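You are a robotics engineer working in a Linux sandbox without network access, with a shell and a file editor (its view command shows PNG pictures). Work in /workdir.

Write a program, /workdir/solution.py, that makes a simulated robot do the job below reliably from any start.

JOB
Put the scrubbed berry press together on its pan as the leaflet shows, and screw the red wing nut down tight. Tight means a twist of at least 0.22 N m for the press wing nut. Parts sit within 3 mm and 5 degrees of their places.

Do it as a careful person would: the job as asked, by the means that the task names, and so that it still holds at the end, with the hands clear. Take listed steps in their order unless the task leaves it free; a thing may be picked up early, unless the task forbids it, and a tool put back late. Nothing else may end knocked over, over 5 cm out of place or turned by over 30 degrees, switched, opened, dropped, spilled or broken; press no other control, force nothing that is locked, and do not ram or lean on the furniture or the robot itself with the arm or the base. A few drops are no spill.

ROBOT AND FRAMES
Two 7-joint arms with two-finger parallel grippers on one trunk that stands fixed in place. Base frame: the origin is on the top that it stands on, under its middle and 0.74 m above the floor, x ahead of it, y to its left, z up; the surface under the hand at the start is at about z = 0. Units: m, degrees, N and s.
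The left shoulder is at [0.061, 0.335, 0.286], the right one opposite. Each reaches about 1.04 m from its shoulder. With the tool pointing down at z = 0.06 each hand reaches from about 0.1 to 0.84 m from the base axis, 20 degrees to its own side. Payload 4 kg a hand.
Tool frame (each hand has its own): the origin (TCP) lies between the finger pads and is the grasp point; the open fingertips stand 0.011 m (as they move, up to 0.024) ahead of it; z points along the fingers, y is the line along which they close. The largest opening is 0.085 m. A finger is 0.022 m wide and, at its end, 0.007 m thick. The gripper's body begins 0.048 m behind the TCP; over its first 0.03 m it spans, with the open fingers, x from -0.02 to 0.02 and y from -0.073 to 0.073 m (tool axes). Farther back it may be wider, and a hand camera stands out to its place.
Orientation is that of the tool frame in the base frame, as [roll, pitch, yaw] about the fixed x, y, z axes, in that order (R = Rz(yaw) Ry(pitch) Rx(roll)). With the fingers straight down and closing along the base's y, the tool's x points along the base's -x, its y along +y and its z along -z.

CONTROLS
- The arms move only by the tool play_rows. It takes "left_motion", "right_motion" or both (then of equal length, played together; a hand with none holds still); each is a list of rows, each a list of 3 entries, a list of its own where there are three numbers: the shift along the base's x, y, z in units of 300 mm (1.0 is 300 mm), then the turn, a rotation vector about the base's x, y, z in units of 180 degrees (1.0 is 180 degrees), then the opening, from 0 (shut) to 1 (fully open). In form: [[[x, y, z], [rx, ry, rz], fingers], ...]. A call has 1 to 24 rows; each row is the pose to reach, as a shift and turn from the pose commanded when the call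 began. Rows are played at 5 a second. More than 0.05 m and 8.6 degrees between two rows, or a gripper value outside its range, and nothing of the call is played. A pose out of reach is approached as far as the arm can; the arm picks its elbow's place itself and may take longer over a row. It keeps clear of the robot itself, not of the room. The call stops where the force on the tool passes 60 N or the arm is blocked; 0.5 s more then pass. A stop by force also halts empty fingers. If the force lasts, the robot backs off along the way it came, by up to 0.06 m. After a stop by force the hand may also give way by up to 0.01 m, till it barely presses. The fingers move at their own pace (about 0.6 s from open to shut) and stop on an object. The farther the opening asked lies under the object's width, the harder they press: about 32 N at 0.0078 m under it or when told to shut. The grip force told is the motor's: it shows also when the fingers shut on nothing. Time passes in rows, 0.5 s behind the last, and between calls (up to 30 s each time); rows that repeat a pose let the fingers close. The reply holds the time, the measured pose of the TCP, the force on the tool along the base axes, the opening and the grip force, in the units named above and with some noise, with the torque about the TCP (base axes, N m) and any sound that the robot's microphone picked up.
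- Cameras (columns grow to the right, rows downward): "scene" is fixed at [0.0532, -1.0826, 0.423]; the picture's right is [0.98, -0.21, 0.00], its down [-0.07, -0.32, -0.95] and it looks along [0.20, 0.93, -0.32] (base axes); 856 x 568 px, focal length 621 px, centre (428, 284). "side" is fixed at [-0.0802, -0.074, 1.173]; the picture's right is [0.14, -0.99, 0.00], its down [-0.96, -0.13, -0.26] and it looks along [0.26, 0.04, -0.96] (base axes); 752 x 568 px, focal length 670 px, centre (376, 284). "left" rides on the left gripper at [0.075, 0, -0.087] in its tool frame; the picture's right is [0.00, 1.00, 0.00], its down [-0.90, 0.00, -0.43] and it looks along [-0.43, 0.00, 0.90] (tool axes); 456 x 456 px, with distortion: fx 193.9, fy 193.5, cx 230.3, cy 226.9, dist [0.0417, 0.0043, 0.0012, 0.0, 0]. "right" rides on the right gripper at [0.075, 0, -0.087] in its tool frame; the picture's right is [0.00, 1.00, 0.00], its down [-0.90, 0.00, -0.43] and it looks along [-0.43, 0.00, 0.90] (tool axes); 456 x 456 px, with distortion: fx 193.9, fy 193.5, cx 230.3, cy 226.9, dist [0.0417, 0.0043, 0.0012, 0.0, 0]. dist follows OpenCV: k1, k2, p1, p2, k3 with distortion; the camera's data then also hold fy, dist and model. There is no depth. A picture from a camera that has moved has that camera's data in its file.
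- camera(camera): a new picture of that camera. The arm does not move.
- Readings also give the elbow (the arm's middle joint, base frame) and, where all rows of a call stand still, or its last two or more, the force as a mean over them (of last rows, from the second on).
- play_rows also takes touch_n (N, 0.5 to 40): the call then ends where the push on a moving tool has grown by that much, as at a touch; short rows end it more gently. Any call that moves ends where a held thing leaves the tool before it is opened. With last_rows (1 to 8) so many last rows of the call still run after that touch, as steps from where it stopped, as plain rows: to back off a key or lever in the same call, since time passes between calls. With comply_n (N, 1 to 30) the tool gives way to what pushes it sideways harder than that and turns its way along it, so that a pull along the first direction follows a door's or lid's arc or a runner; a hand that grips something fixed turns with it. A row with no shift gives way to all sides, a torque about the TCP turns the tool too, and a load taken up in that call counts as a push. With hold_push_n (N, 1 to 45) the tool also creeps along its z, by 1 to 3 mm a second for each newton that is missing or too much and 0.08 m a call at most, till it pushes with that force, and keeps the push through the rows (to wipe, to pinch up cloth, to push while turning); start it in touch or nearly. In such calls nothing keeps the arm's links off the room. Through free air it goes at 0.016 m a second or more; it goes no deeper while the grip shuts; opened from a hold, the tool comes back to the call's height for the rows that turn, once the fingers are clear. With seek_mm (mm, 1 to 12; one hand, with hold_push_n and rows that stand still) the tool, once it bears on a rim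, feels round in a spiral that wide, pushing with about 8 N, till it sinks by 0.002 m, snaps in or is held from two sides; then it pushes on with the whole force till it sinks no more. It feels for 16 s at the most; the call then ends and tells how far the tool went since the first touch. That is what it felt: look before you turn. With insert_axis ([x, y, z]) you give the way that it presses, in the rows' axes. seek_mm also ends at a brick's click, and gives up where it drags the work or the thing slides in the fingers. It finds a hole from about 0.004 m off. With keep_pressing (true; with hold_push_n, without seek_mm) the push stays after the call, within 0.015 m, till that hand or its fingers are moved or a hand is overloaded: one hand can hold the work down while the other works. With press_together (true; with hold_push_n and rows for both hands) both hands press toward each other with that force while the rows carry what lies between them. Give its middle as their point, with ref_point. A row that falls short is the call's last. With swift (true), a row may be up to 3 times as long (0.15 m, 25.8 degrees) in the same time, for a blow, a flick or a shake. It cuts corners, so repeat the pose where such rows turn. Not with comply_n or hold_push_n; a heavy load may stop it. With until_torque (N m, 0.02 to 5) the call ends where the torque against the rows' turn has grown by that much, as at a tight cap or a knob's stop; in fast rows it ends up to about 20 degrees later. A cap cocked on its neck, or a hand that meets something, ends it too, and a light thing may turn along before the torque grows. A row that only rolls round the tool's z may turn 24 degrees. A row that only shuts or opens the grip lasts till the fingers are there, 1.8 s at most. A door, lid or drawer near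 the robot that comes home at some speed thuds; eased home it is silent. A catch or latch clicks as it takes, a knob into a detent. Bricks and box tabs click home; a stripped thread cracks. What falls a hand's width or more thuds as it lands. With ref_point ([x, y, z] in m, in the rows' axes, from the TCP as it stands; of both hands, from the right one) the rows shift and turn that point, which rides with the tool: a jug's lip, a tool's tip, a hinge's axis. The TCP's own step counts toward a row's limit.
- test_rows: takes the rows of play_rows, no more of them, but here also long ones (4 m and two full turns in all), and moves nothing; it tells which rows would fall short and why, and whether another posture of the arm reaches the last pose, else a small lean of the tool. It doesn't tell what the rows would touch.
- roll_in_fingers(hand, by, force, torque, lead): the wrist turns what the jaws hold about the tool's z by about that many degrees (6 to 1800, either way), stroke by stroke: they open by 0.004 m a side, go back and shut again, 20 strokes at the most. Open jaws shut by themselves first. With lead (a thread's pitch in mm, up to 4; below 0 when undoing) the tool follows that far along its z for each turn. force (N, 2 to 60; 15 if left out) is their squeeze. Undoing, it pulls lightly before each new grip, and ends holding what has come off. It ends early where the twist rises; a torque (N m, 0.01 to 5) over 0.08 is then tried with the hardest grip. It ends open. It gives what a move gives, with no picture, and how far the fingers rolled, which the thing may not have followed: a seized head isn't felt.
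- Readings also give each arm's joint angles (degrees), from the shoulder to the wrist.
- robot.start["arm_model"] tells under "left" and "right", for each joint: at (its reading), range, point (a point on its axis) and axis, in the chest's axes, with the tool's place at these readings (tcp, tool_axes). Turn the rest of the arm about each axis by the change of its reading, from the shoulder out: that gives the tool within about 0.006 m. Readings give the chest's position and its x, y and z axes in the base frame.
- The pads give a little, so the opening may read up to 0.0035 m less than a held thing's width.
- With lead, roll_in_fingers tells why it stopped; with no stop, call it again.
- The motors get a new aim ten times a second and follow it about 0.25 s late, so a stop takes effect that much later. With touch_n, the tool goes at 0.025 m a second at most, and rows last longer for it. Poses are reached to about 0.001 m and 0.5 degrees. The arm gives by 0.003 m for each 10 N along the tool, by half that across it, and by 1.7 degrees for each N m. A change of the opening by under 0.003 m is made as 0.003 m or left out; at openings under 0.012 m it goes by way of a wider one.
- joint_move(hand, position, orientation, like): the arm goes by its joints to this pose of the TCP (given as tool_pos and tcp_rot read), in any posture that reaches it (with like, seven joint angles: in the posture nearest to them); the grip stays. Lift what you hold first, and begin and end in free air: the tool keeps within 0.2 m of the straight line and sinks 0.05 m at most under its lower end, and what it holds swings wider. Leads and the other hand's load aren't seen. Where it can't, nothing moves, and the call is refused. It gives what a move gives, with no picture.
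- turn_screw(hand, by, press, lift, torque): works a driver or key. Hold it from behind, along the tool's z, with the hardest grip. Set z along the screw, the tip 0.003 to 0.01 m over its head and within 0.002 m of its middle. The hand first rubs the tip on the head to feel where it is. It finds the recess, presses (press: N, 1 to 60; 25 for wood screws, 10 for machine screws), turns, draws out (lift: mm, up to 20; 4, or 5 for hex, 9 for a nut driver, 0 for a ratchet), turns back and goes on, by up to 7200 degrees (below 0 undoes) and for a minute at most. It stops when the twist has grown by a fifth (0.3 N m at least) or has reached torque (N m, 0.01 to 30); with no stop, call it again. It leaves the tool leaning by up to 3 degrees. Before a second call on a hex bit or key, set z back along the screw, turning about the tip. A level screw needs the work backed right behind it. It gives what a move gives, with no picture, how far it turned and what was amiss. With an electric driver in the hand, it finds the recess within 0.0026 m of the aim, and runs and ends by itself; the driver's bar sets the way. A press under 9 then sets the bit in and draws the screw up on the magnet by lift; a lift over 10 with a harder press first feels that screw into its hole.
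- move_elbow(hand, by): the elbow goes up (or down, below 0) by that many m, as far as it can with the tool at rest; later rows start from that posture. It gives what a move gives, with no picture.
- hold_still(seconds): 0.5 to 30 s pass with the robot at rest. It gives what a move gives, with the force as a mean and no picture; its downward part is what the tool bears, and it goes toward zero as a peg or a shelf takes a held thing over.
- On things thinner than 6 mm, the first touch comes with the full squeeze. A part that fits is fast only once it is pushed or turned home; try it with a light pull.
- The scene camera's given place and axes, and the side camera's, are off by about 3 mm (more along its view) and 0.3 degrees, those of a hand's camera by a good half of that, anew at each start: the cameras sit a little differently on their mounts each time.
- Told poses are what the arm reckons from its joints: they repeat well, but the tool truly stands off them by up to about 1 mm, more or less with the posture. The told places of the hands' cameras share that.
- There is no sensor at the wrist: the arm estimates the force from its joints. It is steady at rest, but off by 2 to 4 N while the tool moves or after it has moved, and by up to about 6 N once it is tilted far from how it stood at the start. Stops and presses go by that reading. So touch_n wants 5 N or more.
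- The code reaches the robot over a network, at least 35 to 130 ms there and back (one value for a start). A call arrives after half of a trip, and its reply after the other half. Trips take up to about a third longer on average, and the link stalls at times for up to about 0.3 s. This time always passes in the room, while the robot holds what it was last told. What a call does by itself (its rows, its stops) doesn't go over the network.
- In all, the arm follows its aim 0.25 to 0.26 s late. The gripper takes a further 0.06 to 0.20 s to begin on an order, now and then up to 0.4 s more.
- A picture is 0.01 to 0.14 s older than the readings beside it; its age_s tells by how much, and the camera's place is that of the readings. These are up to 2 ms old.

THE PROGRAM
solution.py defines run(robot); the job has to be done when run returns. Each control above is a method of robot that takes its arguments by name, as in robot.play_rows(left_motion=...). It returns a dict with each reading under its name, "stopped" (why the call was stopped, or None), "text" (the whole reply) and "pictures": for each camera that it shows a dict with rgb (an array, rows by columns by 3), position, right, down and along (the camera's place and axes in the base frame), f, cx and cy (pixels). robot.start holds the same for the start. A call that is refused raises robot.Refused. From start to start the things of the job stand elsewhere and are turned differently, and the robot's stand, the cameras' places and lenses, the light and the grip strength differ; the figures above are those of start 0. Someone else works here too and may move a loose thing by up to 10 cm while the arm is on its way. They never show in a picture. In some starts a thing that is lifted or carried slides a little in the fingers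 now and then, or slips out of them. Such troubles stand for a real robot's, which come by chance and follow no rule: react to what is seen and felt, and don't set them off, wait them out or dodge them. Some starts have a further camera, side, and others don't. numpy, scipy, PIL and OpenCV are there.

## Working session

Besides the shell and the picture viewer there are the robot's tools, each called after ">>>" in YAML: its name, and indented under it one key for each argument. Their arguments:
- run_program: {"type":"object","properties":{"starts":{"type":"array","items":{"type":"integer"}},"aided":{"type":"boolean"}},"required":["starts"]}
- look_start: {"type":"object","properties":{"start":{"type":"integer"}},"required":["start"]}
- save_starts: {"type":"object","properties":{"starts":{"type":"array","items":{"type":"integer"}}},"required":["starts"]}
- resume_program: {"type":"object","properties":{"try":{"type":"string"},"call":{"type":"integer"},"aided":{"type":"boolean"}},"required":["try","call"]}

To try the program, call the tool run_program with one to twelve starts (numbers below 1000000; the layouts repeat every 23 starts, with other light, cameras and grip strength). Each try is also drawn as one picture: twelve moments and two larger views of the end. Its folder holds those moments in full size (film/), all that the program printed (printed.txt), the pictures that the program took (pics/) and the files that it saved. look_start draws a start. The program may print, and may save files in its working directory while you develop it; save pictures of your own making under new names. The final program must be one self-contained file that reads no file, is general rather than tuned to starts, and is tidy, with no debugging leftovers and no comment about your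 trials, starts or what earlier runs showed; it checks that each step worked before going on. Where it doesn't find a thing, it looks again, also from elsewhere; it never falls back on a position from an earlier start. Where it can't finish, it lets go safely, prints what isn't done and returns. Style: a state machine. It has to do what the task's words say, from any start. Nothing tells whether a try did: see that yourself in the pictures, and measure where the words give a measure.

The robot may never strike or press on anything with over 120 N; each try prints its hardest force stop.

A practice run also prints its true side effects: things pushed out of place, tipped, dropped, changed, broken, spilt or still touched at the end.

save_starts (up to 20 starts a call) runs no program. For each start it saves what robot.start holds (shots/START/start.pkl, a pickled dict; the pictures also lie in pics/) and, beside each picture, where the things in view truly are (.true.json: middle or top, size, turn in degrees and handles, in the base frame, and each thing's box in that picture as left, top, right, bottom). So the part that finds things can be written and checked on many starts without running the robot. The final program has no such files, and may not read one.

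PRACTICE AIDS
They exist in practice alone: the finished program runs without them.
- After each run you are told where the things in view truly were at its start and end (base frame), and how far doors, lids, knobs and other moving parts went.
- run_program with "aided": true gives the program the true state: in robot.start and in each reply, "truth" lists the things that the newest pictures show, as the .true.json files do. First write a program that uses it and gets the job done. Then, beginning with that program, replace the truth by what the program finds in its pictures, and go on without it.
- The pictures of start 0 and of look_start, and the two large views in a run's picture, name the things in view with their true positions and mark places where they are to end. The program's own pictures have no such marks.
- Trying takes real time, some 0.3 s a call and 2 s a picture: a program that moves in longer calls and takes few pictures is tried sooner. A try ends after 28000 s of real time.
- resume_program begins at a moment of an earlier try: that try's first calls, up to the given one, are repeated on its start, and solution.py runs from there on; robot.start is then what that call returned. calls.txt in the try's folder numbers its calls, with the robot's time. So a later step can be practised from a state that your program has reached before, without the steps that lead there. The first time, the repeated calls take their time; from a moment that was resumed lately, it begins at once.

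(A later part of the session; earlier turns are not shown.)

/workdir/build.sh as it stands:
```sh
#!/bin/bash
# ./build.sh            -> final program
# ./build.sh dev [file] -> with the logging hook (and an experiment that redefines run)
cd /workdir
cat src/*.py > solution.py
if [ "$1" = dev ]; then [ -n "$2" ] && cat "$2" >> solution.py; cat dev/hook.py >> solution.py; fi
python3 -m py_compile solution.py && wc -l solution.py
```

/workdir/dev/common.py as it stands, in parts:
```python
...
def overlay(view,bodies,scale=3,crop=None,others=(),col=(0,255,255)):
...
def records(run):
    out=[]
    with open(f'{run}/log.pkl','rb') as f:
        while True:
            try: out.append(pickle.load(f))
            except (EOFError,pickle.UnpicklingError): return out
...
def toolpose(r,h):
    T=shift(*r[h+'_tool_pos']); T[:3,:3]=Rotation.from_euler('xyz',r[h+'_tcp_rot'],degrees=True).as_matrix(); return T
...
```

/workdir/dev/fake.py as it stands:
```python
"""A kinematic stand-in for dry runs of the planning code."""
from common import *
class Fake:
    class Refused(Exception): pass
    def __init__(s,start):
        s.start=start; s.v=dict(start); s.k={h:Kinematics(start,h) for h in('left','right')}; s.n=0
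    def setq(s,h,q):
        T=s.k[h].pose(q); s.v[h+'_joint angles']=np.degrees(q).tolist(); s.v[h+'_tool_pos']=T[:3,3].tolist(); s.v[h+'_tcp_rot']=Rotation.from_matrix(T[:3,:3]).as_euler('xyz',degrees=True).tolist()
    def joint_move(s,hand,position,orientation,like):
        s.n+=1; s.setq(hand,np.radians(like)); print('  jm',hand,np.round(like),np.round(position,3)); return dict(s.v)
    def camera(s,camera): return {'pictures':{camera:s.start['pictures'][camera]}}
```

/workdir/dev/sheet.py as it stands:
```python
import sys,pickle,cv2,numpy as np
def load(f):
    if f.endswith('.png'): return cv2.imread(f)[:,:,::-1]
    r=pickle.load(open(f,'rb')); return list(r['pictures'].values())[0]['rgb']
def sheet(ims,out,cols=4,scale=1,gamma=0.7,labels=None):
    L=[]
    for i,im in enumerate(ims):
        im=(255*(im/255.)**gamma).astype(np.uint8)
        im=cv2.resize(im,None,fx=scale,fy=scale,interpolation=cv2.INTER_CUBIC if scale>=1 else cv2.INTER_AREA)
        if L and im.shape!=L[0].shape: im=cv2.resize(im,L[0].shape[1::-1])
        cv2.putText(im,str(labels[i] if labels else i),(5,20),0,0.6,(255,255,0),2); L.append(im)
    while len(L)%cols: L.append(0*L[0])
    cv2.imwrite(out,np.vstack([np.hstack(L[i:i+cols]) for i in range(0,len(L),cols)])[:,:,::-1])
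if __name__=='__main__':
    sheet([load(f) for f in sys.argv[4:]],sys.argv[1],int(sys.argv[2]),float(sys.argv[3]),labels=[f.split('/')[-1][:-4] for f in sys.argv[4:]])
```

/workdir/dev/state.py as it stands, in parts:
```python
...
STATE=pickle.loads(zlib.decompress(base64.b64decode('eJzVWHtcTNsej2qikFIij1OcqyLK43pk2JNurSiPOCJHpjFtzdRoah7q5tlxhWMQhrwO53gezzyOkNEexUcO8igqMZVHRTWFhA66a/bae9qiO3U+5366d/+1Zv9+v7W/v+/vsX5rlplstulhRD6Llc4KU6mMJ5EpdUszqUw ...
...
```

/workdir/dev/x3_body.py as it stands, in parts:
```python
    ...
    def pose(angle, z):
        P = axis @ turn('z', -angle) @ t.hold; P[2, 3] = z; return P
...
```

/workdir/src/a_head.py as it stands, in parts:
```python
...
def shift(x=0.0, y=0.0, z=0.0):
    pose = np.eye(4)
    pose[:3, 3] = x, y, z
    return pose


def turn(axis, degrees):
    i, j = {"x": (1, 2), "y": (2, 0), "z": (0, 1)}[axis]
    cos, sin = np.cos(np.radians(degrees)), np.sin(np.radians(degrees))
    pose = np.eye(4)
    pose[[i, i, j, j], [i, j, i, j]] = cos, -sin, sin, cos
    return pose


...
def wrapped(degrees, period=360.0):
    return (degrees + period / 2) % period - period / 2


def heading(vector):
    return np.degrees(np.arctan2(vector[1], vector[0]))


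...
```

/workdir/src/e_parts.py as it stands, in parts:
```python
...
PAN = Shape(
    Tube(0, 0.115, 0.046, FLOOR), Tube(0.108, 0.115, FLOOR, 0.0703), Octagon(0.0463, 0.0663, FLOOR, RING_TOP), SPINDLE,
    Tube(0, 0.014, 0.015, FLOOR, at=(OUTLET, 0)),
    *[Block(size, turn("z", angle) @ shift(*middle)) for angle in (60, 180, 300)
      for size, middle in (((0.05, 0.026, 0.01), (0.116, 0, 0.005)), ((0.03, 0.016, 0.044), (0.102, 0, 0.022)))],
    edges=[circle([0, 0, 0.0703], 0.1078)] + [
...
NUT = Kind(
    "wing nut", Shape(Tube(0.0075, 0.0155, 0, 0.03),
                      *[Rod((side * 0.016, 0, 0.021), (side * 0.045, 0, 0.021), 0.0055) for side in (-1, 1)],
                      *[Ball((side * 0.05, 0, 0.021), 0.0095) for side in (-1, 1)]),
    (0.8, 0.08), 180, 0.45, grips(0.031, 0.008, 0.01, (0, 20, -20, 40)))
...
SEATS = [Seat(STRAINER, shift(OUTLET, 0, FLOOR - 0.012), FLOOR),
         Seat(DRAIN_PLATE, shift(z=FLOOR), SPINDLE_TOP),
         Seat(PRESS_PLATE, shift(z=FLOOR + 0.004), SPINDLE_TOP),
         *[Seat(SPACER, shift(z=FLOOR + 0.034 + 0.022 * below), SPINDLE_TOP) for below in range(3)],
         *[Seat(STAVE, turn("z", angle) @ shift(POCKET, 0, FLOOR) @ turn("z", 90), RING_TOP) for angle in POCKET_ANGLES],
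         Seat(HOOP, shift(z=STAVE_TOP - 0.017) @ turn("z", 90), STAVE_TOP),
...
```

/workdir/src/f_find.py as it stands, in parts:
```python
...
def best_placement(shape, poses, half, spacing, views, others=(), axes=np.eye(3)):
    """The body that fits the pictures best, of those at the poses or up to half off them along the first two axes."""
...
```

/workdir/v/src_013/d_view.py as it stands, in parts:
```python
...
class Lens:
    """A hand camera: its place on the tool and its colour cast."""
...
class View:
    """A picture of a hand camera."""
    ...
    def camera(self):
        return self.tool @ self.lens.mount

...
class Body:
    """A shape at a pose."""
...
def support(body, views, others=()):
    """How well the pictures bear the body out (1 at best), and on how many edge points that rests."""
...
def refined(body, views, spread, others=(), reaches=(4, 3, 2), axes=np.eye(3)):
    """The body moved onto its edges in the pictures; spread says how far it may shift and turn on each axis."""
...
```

```bash
cd /workdir; cat src/b_kin.py; cat dev/mkstate.py; cat dev/plan_all.py; cat dev/ed.py
```

```text
# ---------------------------------------------------------------- the robot's body

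FULL_OPENING = 0.085


def fingertip(opening):
    """How far the fingertips stand ahead of the TCP."""
    return np.sqrt(0.0572 ** 2 - (opening / 2 - 0.0052) ** 2) - 0.0325


def hand_spheres(opening):
    """The gripper, its camera and the wrist as spheres (x, y, z, radius) in the tool frame."""
    y, tip, share = opening / 2, fingertip(opening), opening / FULL_OPENING
    knee = (0.007, y + 0.025, tip - 0.047, 0.008)
    quarter = [(0.007, y + 0.0035, tip - 0.004, 0.004), (0.0, y + 0.0035, tip - 0.004, 0.004),
               *np.linspace((0.004, y + 0.007, tip - 0.013, 0.007), (0.004, y + 0.007, tip - 0.033, 0.007), 3),
               *np.linspace(knee, (0.007, 0.058 + 0.006 * share, -0.062 - 0.026 * share, 0.008), 5),
               *np.linspace((0.012, y + 0.008, tip - 0.046, 0.008), (0.012, 0.013, -0.079, 0.008), 5)]
    half = [(0, 0.012, -0.068, 0.02), (0, 0.024, -0.088, 0.02), (0.024, 0.012, -0.112, 0.015),
            (-0.044, 0.011, -0.093, 0.015), (-0.044, 0.011, -0.11, 0.015), (0.062, 0.028, -0.155, 0.022)]
    middle = [(0.084, 0, -0.099, 0.019), (0.055, 0, -0.113, 0.01), (0.062, 0, -0.155, 0.022),
              (0, 0, -0.125, 0.04), (0, 0, -0.16, 0.042), (0, 0, -0.2, 0.045), (0, 0, -0.25, 0.055)]
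    half += [(side * x, y, z, radius) for x, y, z, radius in quarter for side in (-1, 1)]
    return np.array(middle + [(x, side * y, z, radius) for x, y, z, radius in half for side in (-1, 1)])


class Kinematics:
    """One arm's joints. The methods work on many postures (rows of joint angles) at once."""

    LINK_RADIUS = 0.065

    def __init__(self, start, hand):
        model = start["arm_model"][hand]
        chest = np.eye(4)
        chest[:3, :3], chest[:3, 3] = np.transpose(start["chest axes"]), start["chest position"]
        tool = np.eye(4)
        tool[:3, :3] = Rotation.from_matrix(np.transpose(model["tool_axes"])).as_matrix()
        tool[:3, 3] = model["tcp"]
        self.tool = chest @ tool
        self.zero = np.radians(model["at"])
        self.low, self.high = np.radians(model["range"]).T
        self.points = apply(chest, model["point"])
        self.axes = unit(np.array(model["axis"]) @ chest[:3, :3].T)
        self.skews = np.array([np.cross(np.eye(3), axis) for axis in self.axes])
        self.shoulder = self.points[1]

    def chain(self, postures):
        """The tool's pose, and a point and the axis of each joint."""
        count = len(postures)
        angles = (postures - self.zero)[:, :, None, None]
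        turns = np.eye(3) + np.sin(angles) * self.skews + (1 - np.cos(angles)) * (self.skews @ self.skews)
        frames = np.tile(np.eye(4), (count, 7, 1, 1))
        frames[..., :3, :3] = turns
        frames[..., :3, 3] = self.points - np.einsum("njab,jb->nja", turns, self.points)
        for joint in range(1, 7):
            frames[:, joint] = frames[:, joint - 1] @ frames[:, joint]
        points = np.einsum("njab,jb->nja", frames[..., :3, :3], self.points) + frames[..., :3, 3]
        return frames[:, 6] @ self.tool, points, np.einsum("njab,jb->nja", frames[..., :3, :3], self.axes)

    def pose(self, posture):
        return self.chain(posture[None])[0][0]

    def follow(self, postures, goals, steps):
        """Postures that reach the goals with the least joint motion, as the arm does in rows."""
        for _ in range(steps):
            tools, points, axes = self.chain(postures)
            error = difference(goals, tools)
            error[:, 3:] = np.radians(error[:, 3:])
            columns = np.concatenate([np.cross(axes, tools[:, None, :3, 3] - points), axes], axis=2)
            damped = columns.transpose(0, 2, 1) @ columns + 1e-4 * np.eye(6)
            step = (columns @ np.linalg.solve(damped, error[..., None]))[..., 0]
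            postures = postures + step / np.maximum(1, np.abs(step).max(axis=1) / 0.5)[:, None]
        return postures

    def reaches(self, postures, goals):
        error = difference(goals, self.chain(postures)[0])
        return (length(error[:, :3]) < 0.002) & (length(error[:, 3:]) < 1.0)

    def leeway(self, postures):
        """Degrees to the nearest joint limit."""
        return np.degrees(np.minimum(postures - self.low, self.high - postures).min(axis=1))

    def solutions(self, goals, swivels=(-50, 0, 50)):
        """Elbow-up postures for the goals, and which goal each one reaches."""
        which, swivel = np.array(list(itertools.product(range(len(goals)), swivels))).T
        goals = goals[which]
        reach = length(self.tool[:3, 3] - self.points[5])
        wrists = goals[:, :3, 3] - reach * goals[:, :3, 2]
        postures = np.tile(np.radians([0.0, 25, 0, 100, 0, 55, 0]), (len(goals), 1))
        postures[:, 0] = np.radians(self.axes[0, 2] * heading((wrists - self.shoulder).T) + swivel)
        postures[:, 2] = np.radians(swivel)
        for _ in range(12):
            _, points, axes = self.chain(postures)
            columns = np.cross(axes, points[:, 5:6] - points)[:, [0, 1, 3]]
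            damped = columns @ columns.transpose(0, 2, 1) + 1e-3 * np.eye(3)
            step = np.linalg.solve(damped, columns @ (wrists - points[:, 5])[..., None])[..., 0]
            postures[:, [0, 1, 3]] += np.clip(step, -0.4, 0.4)
        for joint in (4, 5, 6):
            tools, _, axes = self.chain(postures)
            axis, column = axes[:, joint], 0 if joint == 6 else 2
            now, wanted = np.cross(axis, tools[:, :3, column]), np.cross(axis, goals[:, :3, column])
            postures[:, joint] += np.arctan2((np.cross(now, wanted) * axis).sum(1), (now * wanted).sum(1))
        flipped = postures * [1, 1, 1, 1, 1, -1, 1] + [0, 0, 0, 0, np.pi, 0, np.pi]
        goals, which = np.concatenate([goals, goals]), np.concatenate([which, which])
        postures = wrapped(self.follow(np.concatenate([postures, flipped]), goals, 3), 2 * np.pi)
        good = self.reaches(postures, goals) & (self.leeway(postures) > 3)
        return postures[good], which[good]

    def spheres(self, postures, carried):
        """The hand's and the links' spheres; carried holds those that ride with the tool."""
        tools, points, _ = self.chain(postures)
        carried = np.broadcast_to(carried, (len(postures),) + carried.shape[-2:])
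        hand = carried.copy()
        hand[..., :3] = carried[..., :3] @ tools[:, :3, :3].transpose(0, 2, 1) + tools[:, None, :3, 3]
        shoulder, elbow, wrist = points[:, 1:2], points[:, 3:4], points[:, 5:6]
        centres = np.concatenate([shoulder + np.linspace(0.55, 1, 4)[:, None] * (elbow - shoulder),
                                  elbow + np.linspace(0.2, 1, 5)[:, None] * (wrist - elbow)], axis=1)
        return hand, np.pad(centres, ((0, 0), (0, 0), (0, 1)), constant_values=self.LINK_RADIUS)
"""mkstate.py RUN CALL -> dev/state.py: the job's state at that call, for experiments that are resumed there"""
from replay import *
import base64,zlib
run,n=sys.argv[1],int(sys.argv[2]); J=[]
def patch(ns,rb):
    f=ns['Job'].__init__
    def g(s,r): J.append(s); f(s,r)
    ns['Job'].__init__=g
ns,rb=replay(run,patch,n); j=J[0]; L=lambda a:a.tolist()
st={k:v for k,v in rb.start.items() if k not in('pictures','truth','text')}
D=dict(start=st,lens={a.hand:(L(a.lens.mount),L(a.lens.cast)) for a in j.arms},pans={a.hand:L(p.pose) for a,p in j.pans.items()},pan=L(j.world.pan.pose),
  leaflet=L(j.world.furniture[-1].pose),rack=L(j.rack.pose),active=j.active and j.active.hand,
  parts=[(p.kind.name,L(p.pose),ns['SEATS'].index(p.seat) if p.seat else None) for p in j.parts],
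  task=j.task and (j.parts.index(j.task.part),ns['SEATS'].index(j.task.seat) if j.task.seat in ns['SEATS'] else None))
open('/workdir/dev/state.py','w').write('import pickle,base64,zlib\nSTATE=pickle.loads(zlib.decompress(base64.b64decode(%r)))\n'%base64.b64encode(zlib.compress(pickle.dumps(D))).decode()+'''
def resumed(robot):
    D=STATE; robot.start={**D['start'],**robot.start,'arm_model':D['start']['arm_model'],'pictures':{}}
    j=Job(robot); A={a.hand:a for a in j.arms}; K={s.kind.name:s.kind for s in SEATS}
    for h,a in A.items(): a.lens.mount,a.lens.cast=map(np.array,D['lens'][h]); j.pans[a]=Body(PAN,np.array(D['pans'][h]))
    j.world=w=World(j.arms,Body(PAN,np.array(D['pan']))); w.furniture[-1]=Body(LEAFLET,np.array(D['leaflet']))
    j.rack=Body(RACK,np.array(D['rack'])); j.active=A.get(D['active'])
    j.parts=[Part(K[k].shape,np.array(p),K[k],None if s is None else SEATS[s]) for k,p,s in D['parts']]
    if D['task'] and D['task'][1] is not None and length(j.parts[D['task'][0]].pose[:2,3]-w.pan.pose[:2,3])<.1: j.parts[D['task'][0]].seat=SEATS[D['task'][1]]
    w.things+=j.parts+[j.rack]
    return j
''')
print([(k,s) for k,p,s in D['parts']],D['active'],D['task'])
"""dry planning over the layouts"""
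from fake import *
import io,contextlib
for s in map(int,sys.argv[1:]):
    st=pickle.load(open(f'/workdir/shots/{s}/start.pkl','rb')); f=Fake(st)
    j=Job(f); views=[a.first_view for a in j.arms]
    for v in views: learn_cast(v)
    j.world=w=World(j.arms,find_pan(views)); lf=find_leaflet(views,w.pan)
    w.furniture[-1:]=[lf] if lf else []
    tr=json.load(open(f'/workdir/shots/{s}/pics/000_left.true.json'))['things']
    j.parts=[Part(KIND[t['name']].shape,true_body(t).pose,KIND[t['name']]) for t in tr]
    S=[p for p in j.parts if p.kind is STAVE]; p=S[0].pose.copy(); p[:3,3]=np.mean([b.pose[:3,3] for b in S],0)*[1,1,0]; j.rack=Body(RACK,p)
    w.things+=j.parts+[j.rack]; line=f'{s} lf={lf is not None} '; t0=time.time()
    with contextlib.redirect_stdout(io.StringIO()):
        j.park(j.arms[1]); j.park(j.arms[0])
        for n in range(24):
            seat=j.open_seats[0]
            if seat.kind is NUT: break
            try:
                j.choose(); t=j.task; part,arm=t.part,t.arm; j.travel(arm,t.way.top); hold=inverse(part.pose)@t.way.end
                w.things.remove(part); back=j.way_to_seat(arm,t.seat,t.grip,hold,arm.posture); j.travel(arm,back.top,np.vstack([hand_spheres(t.grip.width),part.spheres(hold)])); w.things.append(part)
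                line+=f'{seat.kind.name[:3]}:{t.way.cost:.1f}{arm.hand[0]}{part.kind.grips.index(t.grip)}{"s"*(t.way.bend<1)}{"" if t.seat is seat else "[ASIDE]"} '
                part.pose=back.end@inverse(hold)
                if t.seat is seat: part.seat=seat
            except Setback as e:
                line+=f'[{e}] '; part=next(p for p in j.parts if p.kind is seat.kind and not p.seat); part.seat=seat; part.pose=w.pan.pose@seat.pose
    print(line,f.n,round(time.time()-t0),flush=True)
def sub(f,a,b):
    f='/workdir/src/'+f; s=open(f).read(); assert s.count(a)==1,(f,a,s.count(a)); open(f,'w').write(s.replace(a,b))
def between(f,a,b,new):
    f='/workdir/src/'+f; s=open(f).read(); i=s.index(a); j=s.index(b,i) if b else len(s); open(f,'w').write(s[:i]+new+s[j:])
```

```bash
cd /workdir; for d in runs/013_* runs/012_*; do echo $d $(grep -oE ' w 0\.0[0-9]+ [0-9]{2}\.[0-9]' $d/printed.txt | awk '{print $3}' | sort -n | awk '{a[NR]=$1} END{print a[int(NR/2)], a[NR]}'); done; cat src/d_view.py | sed -n 150,237p; cat dev/common.py | head -60
```

```text
runs/013_start0 31.7 32.4
runs/013_start1 24.5 25.6
runs/013_start10 30.7 31.4
runs/013_start13 22.7 23.5
runs/013_start20 43.7 44.6
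runs/013_start3 28.7 29.5
runs/013_start4 34.7 35.4
runs/013_start5 41.7 42.7
runs/012_start0 31.7 32.5
runs/012_start10 30.7 31.5
runs/012_start20 43.7 44.4
runs/012_start4
    @property
    def points(self):
        return apply(self.pose, self.shape.points)

    def distance(self, points, within=np.inf):
        """The signed distance to the body; where that is surely over within, only a lower bound."""
        distances = length(points - self.middle) - self.shape.radius
        near = distances < within
        if near.any():
            distances[near] = self.shape.distance(apply(inverse(self.pose), points[near]))
        return distances

    def visible_edges(self, view, others=(), masked=True):
        """The edge points that the view can tell apart, with their directions, in the body's own frame."""
        eye = view.eye
        curves = self.shape.edges(apply(inverse(self.pose), eye))
        edges, owner = np.vstack(curves), np.repeat(np.arange(len(curves)), [len(curve) for curve in curves])
        points = apply(self.pose, edges[:, :3])
        keep = np.flatnonzero(view.sees(points) | (not masked))
        for body in (self, *others):
            to_eye = eye - points[keep]
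            rays = points[keep, None] + RAY_STEPS[:, None] * unit(to_eye)[:, None]
            depth = -0.0002 if body is self else np.minimum(RAY_STEPS / 4 - 0.001, 0.0015)
            blocked = (body.distance(rays, 0.002) < depth) & (RAY_STEPS < length(to_eye)[:, None])
            keep = keep[~blocked.any(axis=1)]
        edges, owner, points = edges[keep], owner[keep], points[keep]
        pixels, normals = view.outline(points, edges[:, 3:] @ self.pose[:3, :3].T)
        a, b = cKDTree(pixels).query_pairs(4.0, output_type="ndarray").T
        merging = ((owner[a] != owner[b]) & (np.abs((normals[a] * normals[b]).sum(1)) > 0.9)
                   & (np.abs(((pixels[a] - pixels[b]) * normals[a]).sum(1)) < 2.0))
        ranges = length(points - eye)
        return np.delete(edges, np.where(ranges[a] > ranges[b], a, b)[merging], axis=0)


def fit_edges(sightings, place, spread, reaches):
    """The parameters, near zero by about their spread, that lay a body's edges onto the pictures' edges.

    sightings holds pairs of a view and the edges to be found in it. place(parameters, view) gives the body's
    pose for that view, and reaches tells for each round how many pixels away an edge is looked for.
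    """
    spread = np.array(spread, float)
    sightings = [(view, edges) for view, edges in sightings if len(edges)]
    values = np.zeros(len(spread))
    for reach in reaches if sightings else ():
        slopes, offsets, weights = [], [], []
        for view, edges in sightings:
            pose = place(values * spread, view)
            pixels, normals = view.outline(apply(pose, edges[:, :3]), edges[:, 3:] @ pose[:3, :3].T)
            offset, weight = view.nearest_edges(pixels, normals, reach)
            moved = [view.project(apply(place((values + step) * spread, view), edges[:, :3]))
                     for step in 0.01 * np.eye(len(spread))]
            slopes.append(((np.array(moved) - pixels) * normals).sum(axis=2).T / 0.01)
            offsets.append(offset)
            weights.append(weight * (lookup(view.clear, pixels) > 0.99))
        slopes, offsets, weights = np.vstack(slopes), np.concatenate(offsets), np.concatenate(weights)
        step = np.zeros(len(spread))
        for scale in (reach, reach / 2, reach / 3, reach / 3):
            weighted = slopes.T * (weights / (1 + ((offsets - slopes @ step) / scale) ** 2) ** 2)
            step = np.linalg.solve(weighted @ slopes + np.eye(len(spread)), weighted @ offsets - values)
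        values += step
    return values * spread


def support(body, views, others=()):
    """How well the pictures bear the body out (1 at best), and on how many edge points that rests."""
    scores = [np.zeros(0)]
    for view in views:
        edges = body.visible_edges(view, others)
        scores.append(view.agreement(*view.outline(apply(body.pose, edges[:, :3]), edges[:, 3:] @ body.pose[:3, :3].T)))
    scores = np.concatenate(scores)
    return scores.sum() / (len(scores) + 5), len(scores)


def refined(body, views, spread, others=(), reaches=(4, 3, 2), axes=np.eye(3)):
    """The body moved onto its edges in the pictures; spread says how far it may shift and turn on each axis."""
    spread = np.array(spread, float)
    free = np.flatnonzero(spread)
    for rounds in (reaches, (2, 1.5, 1.5)):
        start = body.pose @ shift(*body.shape.middle)

        def place(values, _view=None):
            change = np.zeros(6)
            change[free] = values
            return nudged(start, (change.reshape(2, 3) @ axes.T).ravel()) @ shift(*-body.shape.middle)

        sightings = [(view, body.visible_edges(view, others)) for view in views]
        body = Body(body.shape, place(fit_edges(sightings, place, spread[free], rounds)))
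    return body
import sys,pickle,glob,json,time,os
sys.path.insert(0,'/workdir/dev')
exec(''.join(open(f).read() for f in sorted(glob.glob('/workdir/src/*.py'))),globals())
from sheet import sheet
from geo import ld,plane,ortho,onz
np.set_printoptions(precision=4,suppress=True,linewidth=200)
def overlay(view,bodies,scale=3,crop=None,others=(),col=(0,255,255)):
    im=cv2.resize(np.clip(view.image,0,255).astype(np.uint8),None,fx=scale,fy=scale,interpolation=cv2.INTER_CUBIC)
    m=cv2.resize(view.clear,None,fx=scale,fy=scale)<0.5; im[m,2]=np.minimum(255,im[m,2].astype(int)+40)
    for b in bodies:
        e=b.visible_edges(view,[o for o in others if o is not b])
        for u in view.project(apply(b.pose,e[:,:3])): cv2.circle(im,tuple(((u+.5)*scale-.5).round().astype(int).tolist()),1 if scale>2 else 0,col,-1)
    if crop:
        c=(view.project(bodies[0].middle)*scale).astype(int); h=crop*scale//2
        im=np.pad(im,((2*h,2*h),(2*h,2*h),(0,0))); c=np.clip(c,-h,456*scale+h)+2*h; im=im[c[1]-h:c[1]+h,c[0]-h:c[0]+h]
    return im
def records(run):
    out=[]
    with open(f'{run}/log.pkl','rb') as f:
        while True:
            try: out.append(pickle.load(f))
            except (EOFError,pickle.UnpicklingError): return out
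def survey_data(run):
    """calibrated views of a survey run (x2)"""
    R=records(run); st=R[0][2]
    class Rb: start=st
    rd=Readings(Rb); arms={h:Arm(rd,h) for h in('left','right')}
    fv=[a.first_view for a in arms.values()]
    for v in fv: learn_cast(v)
    pan=find_pan(fv); V={h:[] for h in arms}
    last=st
    for n,kw,r in R[1:]:
        if 'left_tool_pos' in r: last=r
        if n=='camera': V[kw['camera']].append(View(r['pictures'][kw['camera']],arms[kw['camera']].lens,toolpose(last,kw['camera']),0.085))
    P=[calibrate(arms[h].lens,pan,V[h][:4]) for h in arms]
    s=int(run.split('start')[-1])
    tr=json.load(open(f'/workdir/shots/{s%23}/pics/000_left.true.json'))['things']
    return arms,P,V,tr
SURVEYS=sorted(glob.glob('/workdir/runs/009_*')+glob.glob('/workdir/runs/010_*'),key=lambda r:int(r.split('start')[-1]))
KIND={'outlet strainer':STRAINER,'drain plate':DRAIN_PLATE,'wooden press plate':PRESS_PLATE,'spacer block':SPACER,'thrust collar':COLLAR,'oak stave':STAVE,'basket hoop':HOOP} if 'STRAINER' in globals() else {}
def true_body(t):
    return Body(KIND[t['name']].shape,shift(t['centre'][0],t['centre'][1],t['foot_top_z'][0])@turn('z',t['yaw']))
def toolpose(r,h):
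    T=shift(*r[h+'_tool_pos']); T[:3,:3]=Rotation.from_euler('xyz',r[h+'_tcp_rot'],degrees=True).as_matrix(); return T
def job_views(run,cal={'left':None,'right':None}):
    """all views of a job run, with calibrated lenses: arms, pans, [(call index, hand, view, last readings)]"""
    R=[r for r in records(run) if r[0]!='note']; st=R[0][2]
    class Rb: start=st
    rd=Readings(Rb); arms={h:Arm(rd,h) for h in('left','right')}
    fv=[a.first_view for a in arms.values()]
    for v in fv: learn_cast(v)
    pan=find_pan(fv); V=[]; last=st
    for i,(n,kw,r) in enumerate(R):
        if isinstance(r,dict) and 'left_tool_pos' in r: last=r
        if n=='camera':
            h=kw['camera']; V.append((i,h,View(r['pictures'][h],arms[h].lens,toolpose(last,h),min(.085,last[h+'_gripper_width'])),{**last,'truth':r.get('truth')}))
    P={h:calibrate(arms[h].lens,pan,[v for _,g,v,_ in V if g==h][:4]) for h in arms}
    return arms,P,V
KINDS={s.kind.name:s.kind for s in SEATS}
def cases(what,kind=None,runs='*'):
```

```bash
cd /workdir; tail -16 runs/014_start5/calls.txt | cut -c1-150; cat > dev/x4.py <<'E'
def run(robot):
    R = robot
    class S: pass
    last = dict(robot.start)
    def call(rows, **o):
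        r = R.play_rows(right_motion=rows, **o); last.update(r); return r
    g = [0.0]
    def roll(deg, step, pause=0, **o):
        n = int(round(abs(deg) / step)); rows = [[[0, 0, 0], [0, 0, -deg * (i + 1) / n / 180], g[0]] for i in range(n)]
        return call(rows + rows[-1:] * pause, **o)
    def log(*a): print('@X', *a, 'yaw', last['right_tcp_rot'][2], 'T', last['right_ft_torque'], 'F', last['right_wrist_force'], 'w', last['right_gripper_width'], (last['stopped'] or '')[:60], [k for k in last if 'sound' in k or 'hear' in k], last['text'][-200:].replace('\n', '|') if 'crack' in last['text'] else '')
    g[0] = 0.034 / 0.085
    call([[[0, 0, 0], [0, 0, 0], g[0]]] * 3); log('open')
    def contact(th, step):
        for k in range(6):
            if roll(24 * step, step, until_torque=th)['stopped']: break
            log('..')
        log('stop', th, step)
        roll(-5, 1, 1); log('back')
    contact(0.15, 0.5); contact(0.15, 0.5); contact(0.3, 0.5); contact(0.15, 0.5); contact(0.45, 0.5); contact(0.15, 0.5); contact(0.45, 1); contact(0.15, 0.5); contact(0.45, 2); contact(0.15, 0.5)
    for k in range(30):
        roll(1, 1, 3); log('step', k)
        if abs(last['right_ft_torque'][2]) > 1.6: break
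    roll(-8, 1, 1); contact(0.15, 0.5)
    call([[[0, 0, 0.03 * (i + 1)], [0, 0, 0], 0.5] for i in range(6)]); R.camera(camera='right')
E
./build.sh dev dev/x4.py
```

```text
401 748.5 s play_rows
402 749.8 s play_rows
403 751.2 s play_rows
404 752.6 s play_rows
405 755.1 s hold_still
406 756.7 s play_rows
407 758.3 s play_rows
408 759.8 s play_rows
409 759.9 s camera
410 761.3 s play_rows
411 764.0 s joint_move
412 766.5 s joint_move
413 770.8 s joint_move
414 770.8 s camera
415 772.9 s joint_move
416 773.0 s camera
1708 solution.py
```

>>> resume_program:
  try: "014_start5"
  call: 405
  aided: true

```text
start 5: the program ran to its end; ended at 814 s after 34 calls; force stops 0; side effects: none; picture: runs/015_start5/film.png
truly, at the start (base frame, m): outlet strainer middle [0.477, 0.059, 0.018], turned 63.0 degrees; drain plate middle [0.06, -0.195, 0.01], turned 84.0 degrees; wooden press plate middle [0.369, -0.35, 0.015], turned 43.0 degrees; spacer block middle [0.333, -0.186, 0.011], turned -112.0 degrees; spacer block middle [0.189, 0.001, 0.011], turned -167.0 degrees; spacer block middle [0.229, -0.1, 0.011], turned -179.0 degrees; thrust collar middle [0.418, -0.112, 0.005], turned 163.0 degrees; oak stave middle [0.334, 0.313, 0.054], turned -92.0 degrees; oak stave middle [0.38, 0.312, 0.054], turned -92.0 degrees; oak stave middle [0.426, 0.31, 0.054], turned -92.0 degrees; oak stave middle [0.472, 0.309, 0.054], turned -92.0 degrees; oak stave middle [0.332, 0.247, 0.054], turned -92.0 degrees; oak stave middle [0.378, 0.246, 0.054], turned -92.0 degrees; oak stave middle [0.424, 0.244, 0.054], turned -92.0 degrees; oak stave middle [0.47, 0.243, 0.054], turned -92.0 degrees; basket hoop middle [0.207, 0.549, 0.022], turned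 119.0 degrees
truly, at the end (base frame, m): outlet strainer middle [0.226, 0.075, 0.061], turned -132.0 degrees; wooden press plate middle [0.315, 0.075, 0.074], turned 73.0 degrees; spacer block middle [0.314, 0.075, 0.1], turned -113.0 degrees; spacer block middle [0.314, 0.075, 0.144], turned -137.0 degrees; spacer block middle [0.314, 0.074, 0.122], turned 166.0 degrees; thrust collar middle [0.316, 0.076, 0.16], turned 132.0 degrees; oak stave middle [0.334, 0.313, 0.054], turned -92.0 degrees; oak stave middle [0.38, 0.312, 0.054], turned -92.0 degrees; oak stave middle [0.426, 0.31, 0.054], turned -92.0 degrees; oak stave middle [0.472, 0.309, 0.054], turned -92.0 degrees; oak stave middle [0.332, 0.247, 0.054], turned -92.0 degrees; oak stave middle [0.378, 0.246, 0.054], turned -92.0 degrees; oak stave middle [0.424, 0.244, 0.054], turned -92.0 degrees; oak stave middle [0.47, 0.243, 0.054], turned -92.0 degrees; basket hoop middle [0.207, 0.549, 0.022], turned 119.0 degrees; press wing nut middle [0.315, 0.075, 0.181], turned 166.0 degrees
```

```bash
cd /workdir; grep -v -E '^$' runs/015_start5/printed.txt | grep -v '^   #' | cut -c1-200; grep '^   #' runs/015_start5/printed.txt | head -8 | cut -c1-400
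```

```text
@X open yaw -37.4 T [-0.25, 0.08, -0.03] F [-0.4, 0.9, -0.5] w 0.0344  [] 
@X .. yaw -49.2 T [-0.04, -0.09, -0.17] F [-0.8, 0.3, 1.2] w 0.0344  [] 
@X stop 0.15 0.5 yaw -51.2 T [-0.17, -0.14, 0.0] F [-1.5, 0.5, 0.8] w 0.0344 stopped in row 5 (right hand): the torque grew by the amount [] 
@X back yaw -46.3 T [-0.06, -0.02, -0.04] F [-0.7, 0.8, 0.5] w 0.0344  [] 
@X stop 0.15 0.5 yaw -54.8 T [-0.05, -0.09, 0.08] F [-1.1, 1.2, -0.6] w 0.0348 stopped in row 19 (right hand): the torque grew by the amoun [] 
@X back yaw -49.7 T [0.02, 0.01, -0.03] F [-0.5, 0.1, 0.1] w 0.0344  [] 
@X stop 0.3 0.5 yaw -54.3 T [-0.16, 0.03, 0.52] F [-1.3, -0.1, -0.4] w 0.034 stopped in row 13 (right hand): the torque grew by the amoun [] 
@X back yaw -53.9 T [-0.13, 0.0, 0.01] F [-0.4, 1.0, -0.6] w 0.034 stopped in row 2 (right hand): the held thing left the tool; [] 
@X stop 0.15 0.5 yaw -54.7 T [-0.17, -0.11, 0.06] F [-1.0, 0.9, 0.3] w 0.0348 stopped in row 4 (right hand): the torque grew by the amount [] 
@X back yaw -49.9 T [-0.03, -0.24, -0.08] F [-2.3, 0.6, 1.3] w 0.034  [] 
@X stop 0.45 0.5 yaw -54.5 T [0.07, 0.08, 0.76] F [0.1, -1.1, -0.3] w 0.0344 stopped in row 14 (right hand): the torque grew by the amoun [] 
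@X back yaw -54.2 T [-0.22, -0.11, 0.01] F [-0.9, 1.3, 0.0] w 0.0344 stopped in row 2 (right hand): the held thing left the tool; [] 
@X stop 0.15 0.5 yaw -54.1 T [-0.15, -0.2, 0.49] F [-1.3, 0.2, 0.6] w 0.034 stopped in row 5 (right hand): the torque grew by the amount [] 
@X back yaw -53.3 T [-0.14, -0.11, -0.12] F [-0.9, 0.8, 0.3] w 0.034 stopped in row 3 (right hand): the held thing left the tool; [] 
@X stop 0.45 1 yaw -54.2 T [-0.06, -0.05, 0.98] F [-1.4, -0.8, -0.1] w 0.034 stopped in row 4 (right hand): the torque grew by the amount [] 
@X back yaw -53.5 T [-0.13, -0.23, 0.01] F [-1.8, 1.1, -0.3] w 0.0344 stopped in row 3 (right hand): the held thing left the tool; [] 
@X stop 0.15 0.5 yaw -54.5 T [-0.03, -0.32, 0.05] F [-2.1, -0.2, 0.5] w 0.0344 stopped in row 4 (right hand): the torque grew by the amount [] 
@X back yaw -49.6 T [-0.25, -0.21, -0.05] F [-1.7, 0.8, -1.4] w 0.034  [] 
@X stop 0.45 2 yaw -55.2 T [0.13, -0.23, 0.75] F [-1.8, -1.4, -1.2] w 0.0348 stopped in row 5 (right hand): the torque grew by the amount [] 
@X back yaw -54.1 T [-0.02, -0.09, 0.01] F [-1.0, -0.2, -0.1] w 0.0344 stopped in row 3 (right hand): the held thing left the tool; [] 
@X stop 0.15 0.5 yaw -54.7 T [0.03, -0.02, 0.8] F [-1.0, -0.4, 1.1] w 0.0344 stopped in row 5 (right hand): the torque grew by the amount [] 
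@X back yaw -54.4 T [-0.02, -0.1, 0.02] F [-1.8, -1.1, 0.9] w 0.0344 stopped in row 2 (right hand): the held thing left the tool; [] 
@X step 0 yaw -55.0 T [0.02, 0.03, 0.08] F [-1.0, -0.9, 0.5] w 0.0348  [] 
@X step 1 yaw -56.1 T [-0.26, -0.3, 0.17] F [-0.9, 0.5, -0.6] w 0.0359  [] 
@X step 2 yaw -56.8 T [0.04, 0.04, 0.28] F [-0.8, -1.4, 2.7] w 0.0363 stopped in row 4 (right hand): the held thing left the tool; [] 
@X step 3 yaw -56.0 T [0.03, -0.31, 0.75] F [-0.6, -0.7, 0.0] w 0.0352  [] 
@X step 4 yaw -56.5 T [0.01, -0.39, 1.2] F [-0.1, -0.7, 0.0] w 0.0355  [] 
@X step 5 yaw -57.1 T [-0.02, 0.15, 1.43] F [-2.4, -1.2, 0.5] w 0.0359  [] 
@X step 6 yaw -57.9 T [-0.06, -0.54, 1.61] F [-0.8, -0.9, -0.4] w 0.0366  [] 
@X stop 0.15 0.5 yaw -55.3 T [-0.1, -0.08, 0.08] F [-0.8, 0.5, 0.6] w 0.0348 stopped in row 7 (right hand): the torque grew by the amount [] 
@X back yaw -50.5 T [-0.15, -0.11, 0.06] F [-1.4, 0.6, -1.1] w 0.0344  [] 
cpu 0.643564671
   #1 756.3s(2) play_ r 3  [0.3145, 0.0736, 0.1993] [-179.9, -0.2, -37.4] F [-0.4, 0.9, -0.5] T [-0.25, 0.08, -0.03] w 0.0344 0.2 q [74, 29, 25, 90, -13, 63, -83]   
   #2 762.1s(6) play_ r 24 {'until_torque': 0.15} [0.3142, 0.0741, 0.1996] [-179.9, -0.1, -49.2] F [-0.8, 0.3, 1.2] T [-0.04, -0.09, -0.17] w 0.0344 0.0 q [76, 30, 28, 90, -15, 64, -94]   
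   #3 763.9s(7) play_ r 24 {'until_torque': 0.15} [0.3145, 0.074, 0.1996] [-179.9, -0.1, -51.2] F [-1.5, 0.5, 0.8] T [-0.17, -0.14, 0.0] w 0.0344 0.0 q [76, 30, 28, 90, -15, 64, -95] stopped in row 5 (right hand): the torque grew by the amount asked; the commanded pose is now the measured one {'stopped in row 5 (right hand)': 'the torque grew by the amount asked; the commanded pose is now the meas
   #4 765.7s(8) play_ r 6  [0.3148, 0.0741, 0.2004] [-179.9, -0.1, -46.3] F [-0.7, 0.8, 0.5] T [-0.06, -0.02, -0.04] w 0.0344 0.1 q [75, 30, 27, 90, -14, 64, -91]   
   #5 770.5s(14) play_ r 24 {'until_torque': 0.15} [0.3145, 0.0745, 0.1996] [-179.7, 0.1, -54.8] F [-1.1, 1.2, -0.6] T [-0.05, -0.09, 0.08] w 0.0348 2.0 q [76, 30, 29, 91, -16, 63, -99] stopped in row 19 (right hand): the torque grew by the amount asked; the commanded pose is now the measured one {'stopped in row 19 (right hand)': 'the torque grew by the amount asked; the commanded pose is now the
   #6 772.2s(17) play_ r 6  [0.3142, 0.0743, 0.2002] [-179.7, 0.1, -49.7] F [-0.5, 0.1, 0.1] T [0.02, 0.01, -0.03] w 0.0344 0.2 q [76, 30, 28, 90, -15, 63, -94]   
   #7 775.6s(23) play_ r 24 {'until_torque': 0.3} [0.3144, 0.0747, 0.1996] [-179.7, 0.0, -54.3] F [-1.3, -0.1, -0.4] T [-0.16, 0.03, 0.52] w 0.034 14.2 q [76, 30, 29, 91, -15, 63, -98] stopped in row 13 (right hand): the torque grew by the amount asked; the commanded pose is now the measured one {'stopped in row 13 (right hand)': 'the torque grew by the amount asked; the commanded pose is now the 
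   #8 776.3s(24) play_ r 6  [0.3147, 0.0746, 0.1995] [-179.7, 0.0, -53.9] F [-0.4, 1.0, -0.6] T [-0.13, 0.0, 0.01] w 0.034 0.1 q [76, 30, 28, 91, -15, 63, -98] stopped in row 2 (right hand): the held thing left the tool; the commanded pose is now the measured one {'stopped in row 2 (right hand)': 'the held thing left the tool; the commanded pose is now the measured one'} 
```

```bash
cd /workdir
grep -E '^@[0-9]' runs/014_start5/printed.txt | cut -c1-200 | head -40; cat dev/replay.py; cat dev/fake.py; cat dev/t7.py
```

```text
@2 CHOOSE collar 15 left grip 0 slant 0 cost 0.6 [417.0, -112.6] cpu 1
@5 sight collar True [0.9, 94.0] [1.2, -0.1] err [0.2, -0.7, 0.0] tilt 0
@7 sight collar True [0.88, 110.0] [0.2, -0.0] err [0.4, -0.7, 0.0] tilt 0
@9 sight collar True [0.83, 115.0] [0.3, -0.3] err [0.7, -1.1, 0.0] tilt 0
@15 inhand 0.0 err [-0.3, 0.3, -0.3] tilt 0
@19 inhand 0.0 err [0.1, 0.4, -0.5] tilt 0
@25 release collar off [0.1, 0.5, -0.2]
@29 sight collar True [0.91, 78.0] [1.3, 0.3] err [0.7, -0.8, 0.1] tilt 0
@30 CHOOSE wing nut ASIDE right grip 0 slant 0 cost 0.7 [508.2, -310.6] cpu 2
@35 sight wing nut True [0.69, 171.0] [0.4, 0.5]
@37 sight wing nut True [0.7, 170.0] [0.1, -0.0]
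@39 sight wing nut True [0.67, 172.0] [0.1, -0.0]
@45 inhand 0.0
@47 inhand 0.0
@52 release wing nut off [0.7, 0.4, 0.2]
@56 sight wing nut True [0.71, 168.0] [0.6, 0.5]
@64 found wing nut [[0.46, -0.2]]
@64 CHOOSE wing nut 16 right grip 0 slant 0 cost 0.6 [460.4, -199.7] cpu 4
@67 sight wing nut True [0.67, 171.0] [-0.1, -0.3]
@69 sight wing nut True [0.7, 169.0] [0.1, 0.1]
@71 sight wing nut True [0.67, 172.0] [0.1, 0.1]
@77 inhand 1.0
@81 inhand 0.0
@99 PROBE 0.2068
@108 PROBE 0.2056
@117 PROBE 0.2049
@126 PROBE 0.2033
@135 PROBE 0.2015
@144 PROBE 0.2002
@153 PROBE 0.1993
@162 PROBE 0.1995
@171 PROBE 0.1995
@180 PROBE 0.1986
@189 PROBE 0.1965
@211 PROBE 0.1996
"""Replays a run's log through that run's own program; patch(ns) may wrap its functions."""
import sys,pickle,io,contextlib,types
sys.path.insert(0,'/workdir/dev')
import common
class End(BaseException): pass
class Replay:
    class Refused(Exception): pass
    def __init__(s,run,until=10**9):
        s.R=[r for r in common.records(run) if r[0]!='note']; s.start=s.R[0][2]; s.i=0; s.until=until; s.last=s.start
    def __getattr__(s,name):
        def call(**kw):
            s.i+=1
            if s.i>=len(s.R) or s.i>s.until: raise End
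            n,k,r=s.R[s.i]
            if n!=name: print('DIVERGED',s.i,n,name,file=sys.stderr); raise End
            if isinstance(r,str): raise s.Refused(r)
            s.last=r
            return r
        return call
def replay(run,patch,until=10**9,quiet=True):
    src=open(run+'/solution.py').read().split('# ---- dev hook')[0]
    m=types.ModuleType('sol'); sys.modules['sol']=m; ns=m.__dict__; exec(compile(src,run+'/solution.py','exec'),ns)
    rb=Replay(run,until); patch(ns,rb)
    with contextlib.redirect_stdout(io.StringIO() if quiet else sys.stdout):
        try: ns['run'](rb)
        except (End,ns['Setback']): pass
    return ns,rb
"""A kinematic stand-in for dry runs of the planning code."""
from common import *
class Fake:
    class Refused(Exception): pass
    def __init__(s,start):
        s.start=start; s.v=dict(start); s.k={h:Kinematics(start,h) for h in('left','right')}; s.n=0
    def setq(s,h,q):
        T=s.k[h].pose(q); s.v[h+'_joint angles']=np.degrees(q).tolist(); s.v[h+'_tool_pos']=T[:3,3].tolist(); s.v[h+'_tcp_rot']=Rotation.from_matrix(T[:3,:3]).as_euler('xyz',degrees=True).tolist()
    def joint_move(s,hand,position,orientation,like):
        s.n+=1; s.setq(hand,np.radians(like)); print('  jm',hand,np.round(like),np.round(position,3)); return dict(s.v)
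    def camera(s,camera): return {'pictures':{camera:s.start['pictures'][camera]}}
from fake import *
import io,contextlib
def setup(s):
    st=pickle.load(open(f'/workdir/shots/{s}/start.pkl','rb')); f=Fake(st)
    j=Job(f); views=[a.first_view for a in j.arms]
    for v in views: learn_cast(v)
    j.world=w=World(j.arms,find_pan(views)); lf=find_leaflet(views,w.pan); w.furniture[-1:]=[lf] if lf else []
    tr=json.load(open(f'/workdir/shots/{s}/pics/000_left.true.json'))['things']
    j.parts=[Part(KIND[t['name']].shape,true_body(t).pose,KIND[t['name']]) for t in tr]
    S=[p for p in j.parts if p.kind is STAVE]; p=S[0].pose.copy(); p[:3,3]=np.mean([b.pose[:3,3] for b in S],0)*[1,1,0]; j.rack=Body(RACK,p)
    w.things+=j.parts+[j.rack]
    with contextlib.redirect_stdout(io.StringIO()): j.park(j.arms[1]); j.park(j.arms[0])
    return j,w
if __name__=='__main__':
  for s in map(int,sys.argv[1:]):
    j,w=setup(s); print('==',s,'pan',w.pan.pose[:2,3],'leaf',w.furniture[-1].pose[:2,3])
    allthings=list(w.things)
    for part in j.parts:
        if part.kind not in(STAVE,STRAINER): continue
        w.things=[t for t in allthings if t is part or not(part.kind is STAVE and getattr(t,'kind',0) is STAVE)]
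        ok=[(a.hand[0],g) for a in j.arms for g,grip in enumerate(part.kind.grips) if j.way_to_part(a,part,grip)]
        if ok: continue
        print(part.kind.name,part.pose[:2,3],round(heading(part.pose[:2,0])))
        names=dict(zip(map(id,w.furniture+[w.pan]),['trunk','lbase','rbase','leaf','pan']))
        for a in j.arms[1:]:
            for g,grip in enumerate(part.kind.grips):
                best=None
                for end in part.pose@part.kind.turns@grip.pose:
                    sp=hand_spheres(grip.width+APPROACH_PLAY); way=Way(end,.11 if part.kind is STAVE else .006); C=np.array([apply(way.at(r),sp[:,:3]) for r in RISES])
                    hg=min((round((b.distance(C)-sp[:,3]).min()*1e3),names.get(id(b),'thing')) for b in w.furniture+[w.pan]+w.things)
                    q,_=a.kinematics.solutions(end[None]); lg=None
                    if len(q):
                        L=a.kinematics.spheres(q,sp)[1]; lg=max(min((round((b.distance(l[:,:3])-l[:,3]).min()*1e3),names.get(id(b),'thing')) for b in w.furniture+[w.pan] if b is not a.base) for l in L)
                    if part.kind is STAVE or (lg and (best is None or hg>best[0])): best=(hg,lg,round(heading(end[:2,0])))
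                    if part.kind is STAVE: print('   ',a.hand,g,best)
                if part.kind is not STAVE: print('   ',a.hand,g,best)
```

```bash
cd /workdir; cat > dev/t9.py <<'E'
from common import *
exec(open('/workdir/dev/state.py').read())
R=records('/workdir/runs/014_start5'); D=STATE
lens=Lens(np.array(D['lens']['right'][0])); lens.cast=np.array(D['lens']['right'][1]); pan=Body(PAN,np.array(D['pans']['right']))
last=None; ims=[]
for i,(n,kw,r) in enumerate(R):
    if isinstance(r,dict) and 'right_tool_pos' in r: last=r
    if n=='camera' and 95<i<215:
        v=View(r['pictures']['right'],lens,toolpose(last,'right'),last['right_gripper_width'])
        out=[]
        for z0 in (0,0.010):
          for sxy in (0.0003,0.001):
            t=time.time()
            p=pan.pose@SEATS[-1].pose@shift(z=z0)
            f=best_placement(NUT.shape,[p@turn('z',a) for a in range(0,180,5)],0,0.002,[v],[pan])
            f=refined(f,[v],(sxy,sxy,0.004,0,0,3),[pan])
            out.append(f"{np.round((f.pose-pan.pose@SEATS[-1].pose)[:3,3]*1e3,1)} {wrapped(heading(f.pose[:2,0])-heading(v.tool[:2,0]),180):.1f} s{support(f,[v],[pan])[0]:.2f}")
        print(i,round(v.tool[2,3],3),' | '.join(out),round(time.time()-t,2)); ims.append(overlay(v,[f],3,150))
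sheet(ims[::3]+ims[-1:],'/workdir/v/o.png',3,1,1)
E
python3 dev/t9.py
```

```text
103 0.234 [0.4 0.  0.5] -1.9 s0.39 | [0.5 0.3 1.3] -1.9 s0.41 | [0.4 0.  8.4] -1.4 s0.68 | [0.5 0.1 8.5] -1.4 s0.68 0.17
112 0.235 [ 0.5  0.1 -0.6] -1.8 s0.44 | [0.6 0.5 0. ] -1.7 s0.44 | [0.7 0.  7.6] -1.2 s0.70 | [0.8 0.1 7.7] -1.2 s0.69 0.16
121 0.233 [ 0.7  0.1 -0.9] -1.4 s0.42 | [ 0.9  0.1 -0.5] -1.5 s0.43 | [0.4 0.1 7. ] 0.1 s0.68 | [0.7 0.  7.1] -0.5 s0.69 0.16
130 0.232 [0.1 0.2 1.6] -0.1 s0.54 | [0.1 0.6 2. ] -0.1 s0.54 | [ 0.5 -0.   5.4] -0.8 s0.69 | [ 0.6 -0.   5.4] -0.9 s0.69 0.16
139 0.23 [0.3 0.  5. ] 0.4 s0.70 | [0.3 0.1 5.1] 0.4 s0.69 | [0.7 0.3 5.6] -0.7 s0.70 | [0.8 0.6 6.3] -0.9 s0.69 0.17
148 0.228 [ 0.1 -0.   4.1] 0.1 s0.68 | [ 0.1 -0.1  4. ] 0.0 s0.68 | [0.4 0.1 4.4] -1.0 s0.70 | [0.5 0.7 5.5] -1.1 s0.69 0.17
157 0.228 [ 0.  -0.1  2.8] 0.4 s0.70 | [ 0.  -0.4  2.4] 0.3 s0.70 | [-0.  -0.1  6.4] 0.6 s0.57 | [-0.1 -0.3  6.1] 0.6 s0.57 0.17
166 0.227 [0.3 0.  2.3] 1.0 s0.69 | [0.4 0.2 2.6] 0.8 s0.69 | [0.2 0.  5.9] 1.3 s0.53 | [ 0.1 -0.7  5. ] 1.2 s0.52 0.16
175 0.228 [ 0.3 -0.   1.3] 0.5 s0.69 | [0.3 0.  1.3] 0.5 s0.69 | [ 0.1 -0.1  5.1] 0.8 s0.54 | [ 0.1 -0.4  4.7] 0.8 s0.53 0.16
184 0.229 [0.  0.  0.3] 0.8 s0.70 | [0.1 0.1 0.4] 0.8 s0.70 | [-0.1 -0.1  8.3] 1.0 s0.28 | [-0.1 -0.4  7.9] 1.0 s0.28 0.16
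193 0.23 [ 0.6  0.1 -0.3] -1.2 s0.69 | [0.6 0.6 0.7] -1.3 s0.68 | [ 0.   0.1 11.5] 0.3 s0.22 | [ 0.9  0.4 11.9] 2.3 s0.22 0.16
214 0.261 [ 0.2  0.5 -1.6] 22.7 s0.62 | [-0.3  1.  -3.2] 22.8 s0.63 | [0.2 0.2 8.4] 26.8 s0.28 | [0.7 0.3 8.4] 26.3 s0.31 0.16
```

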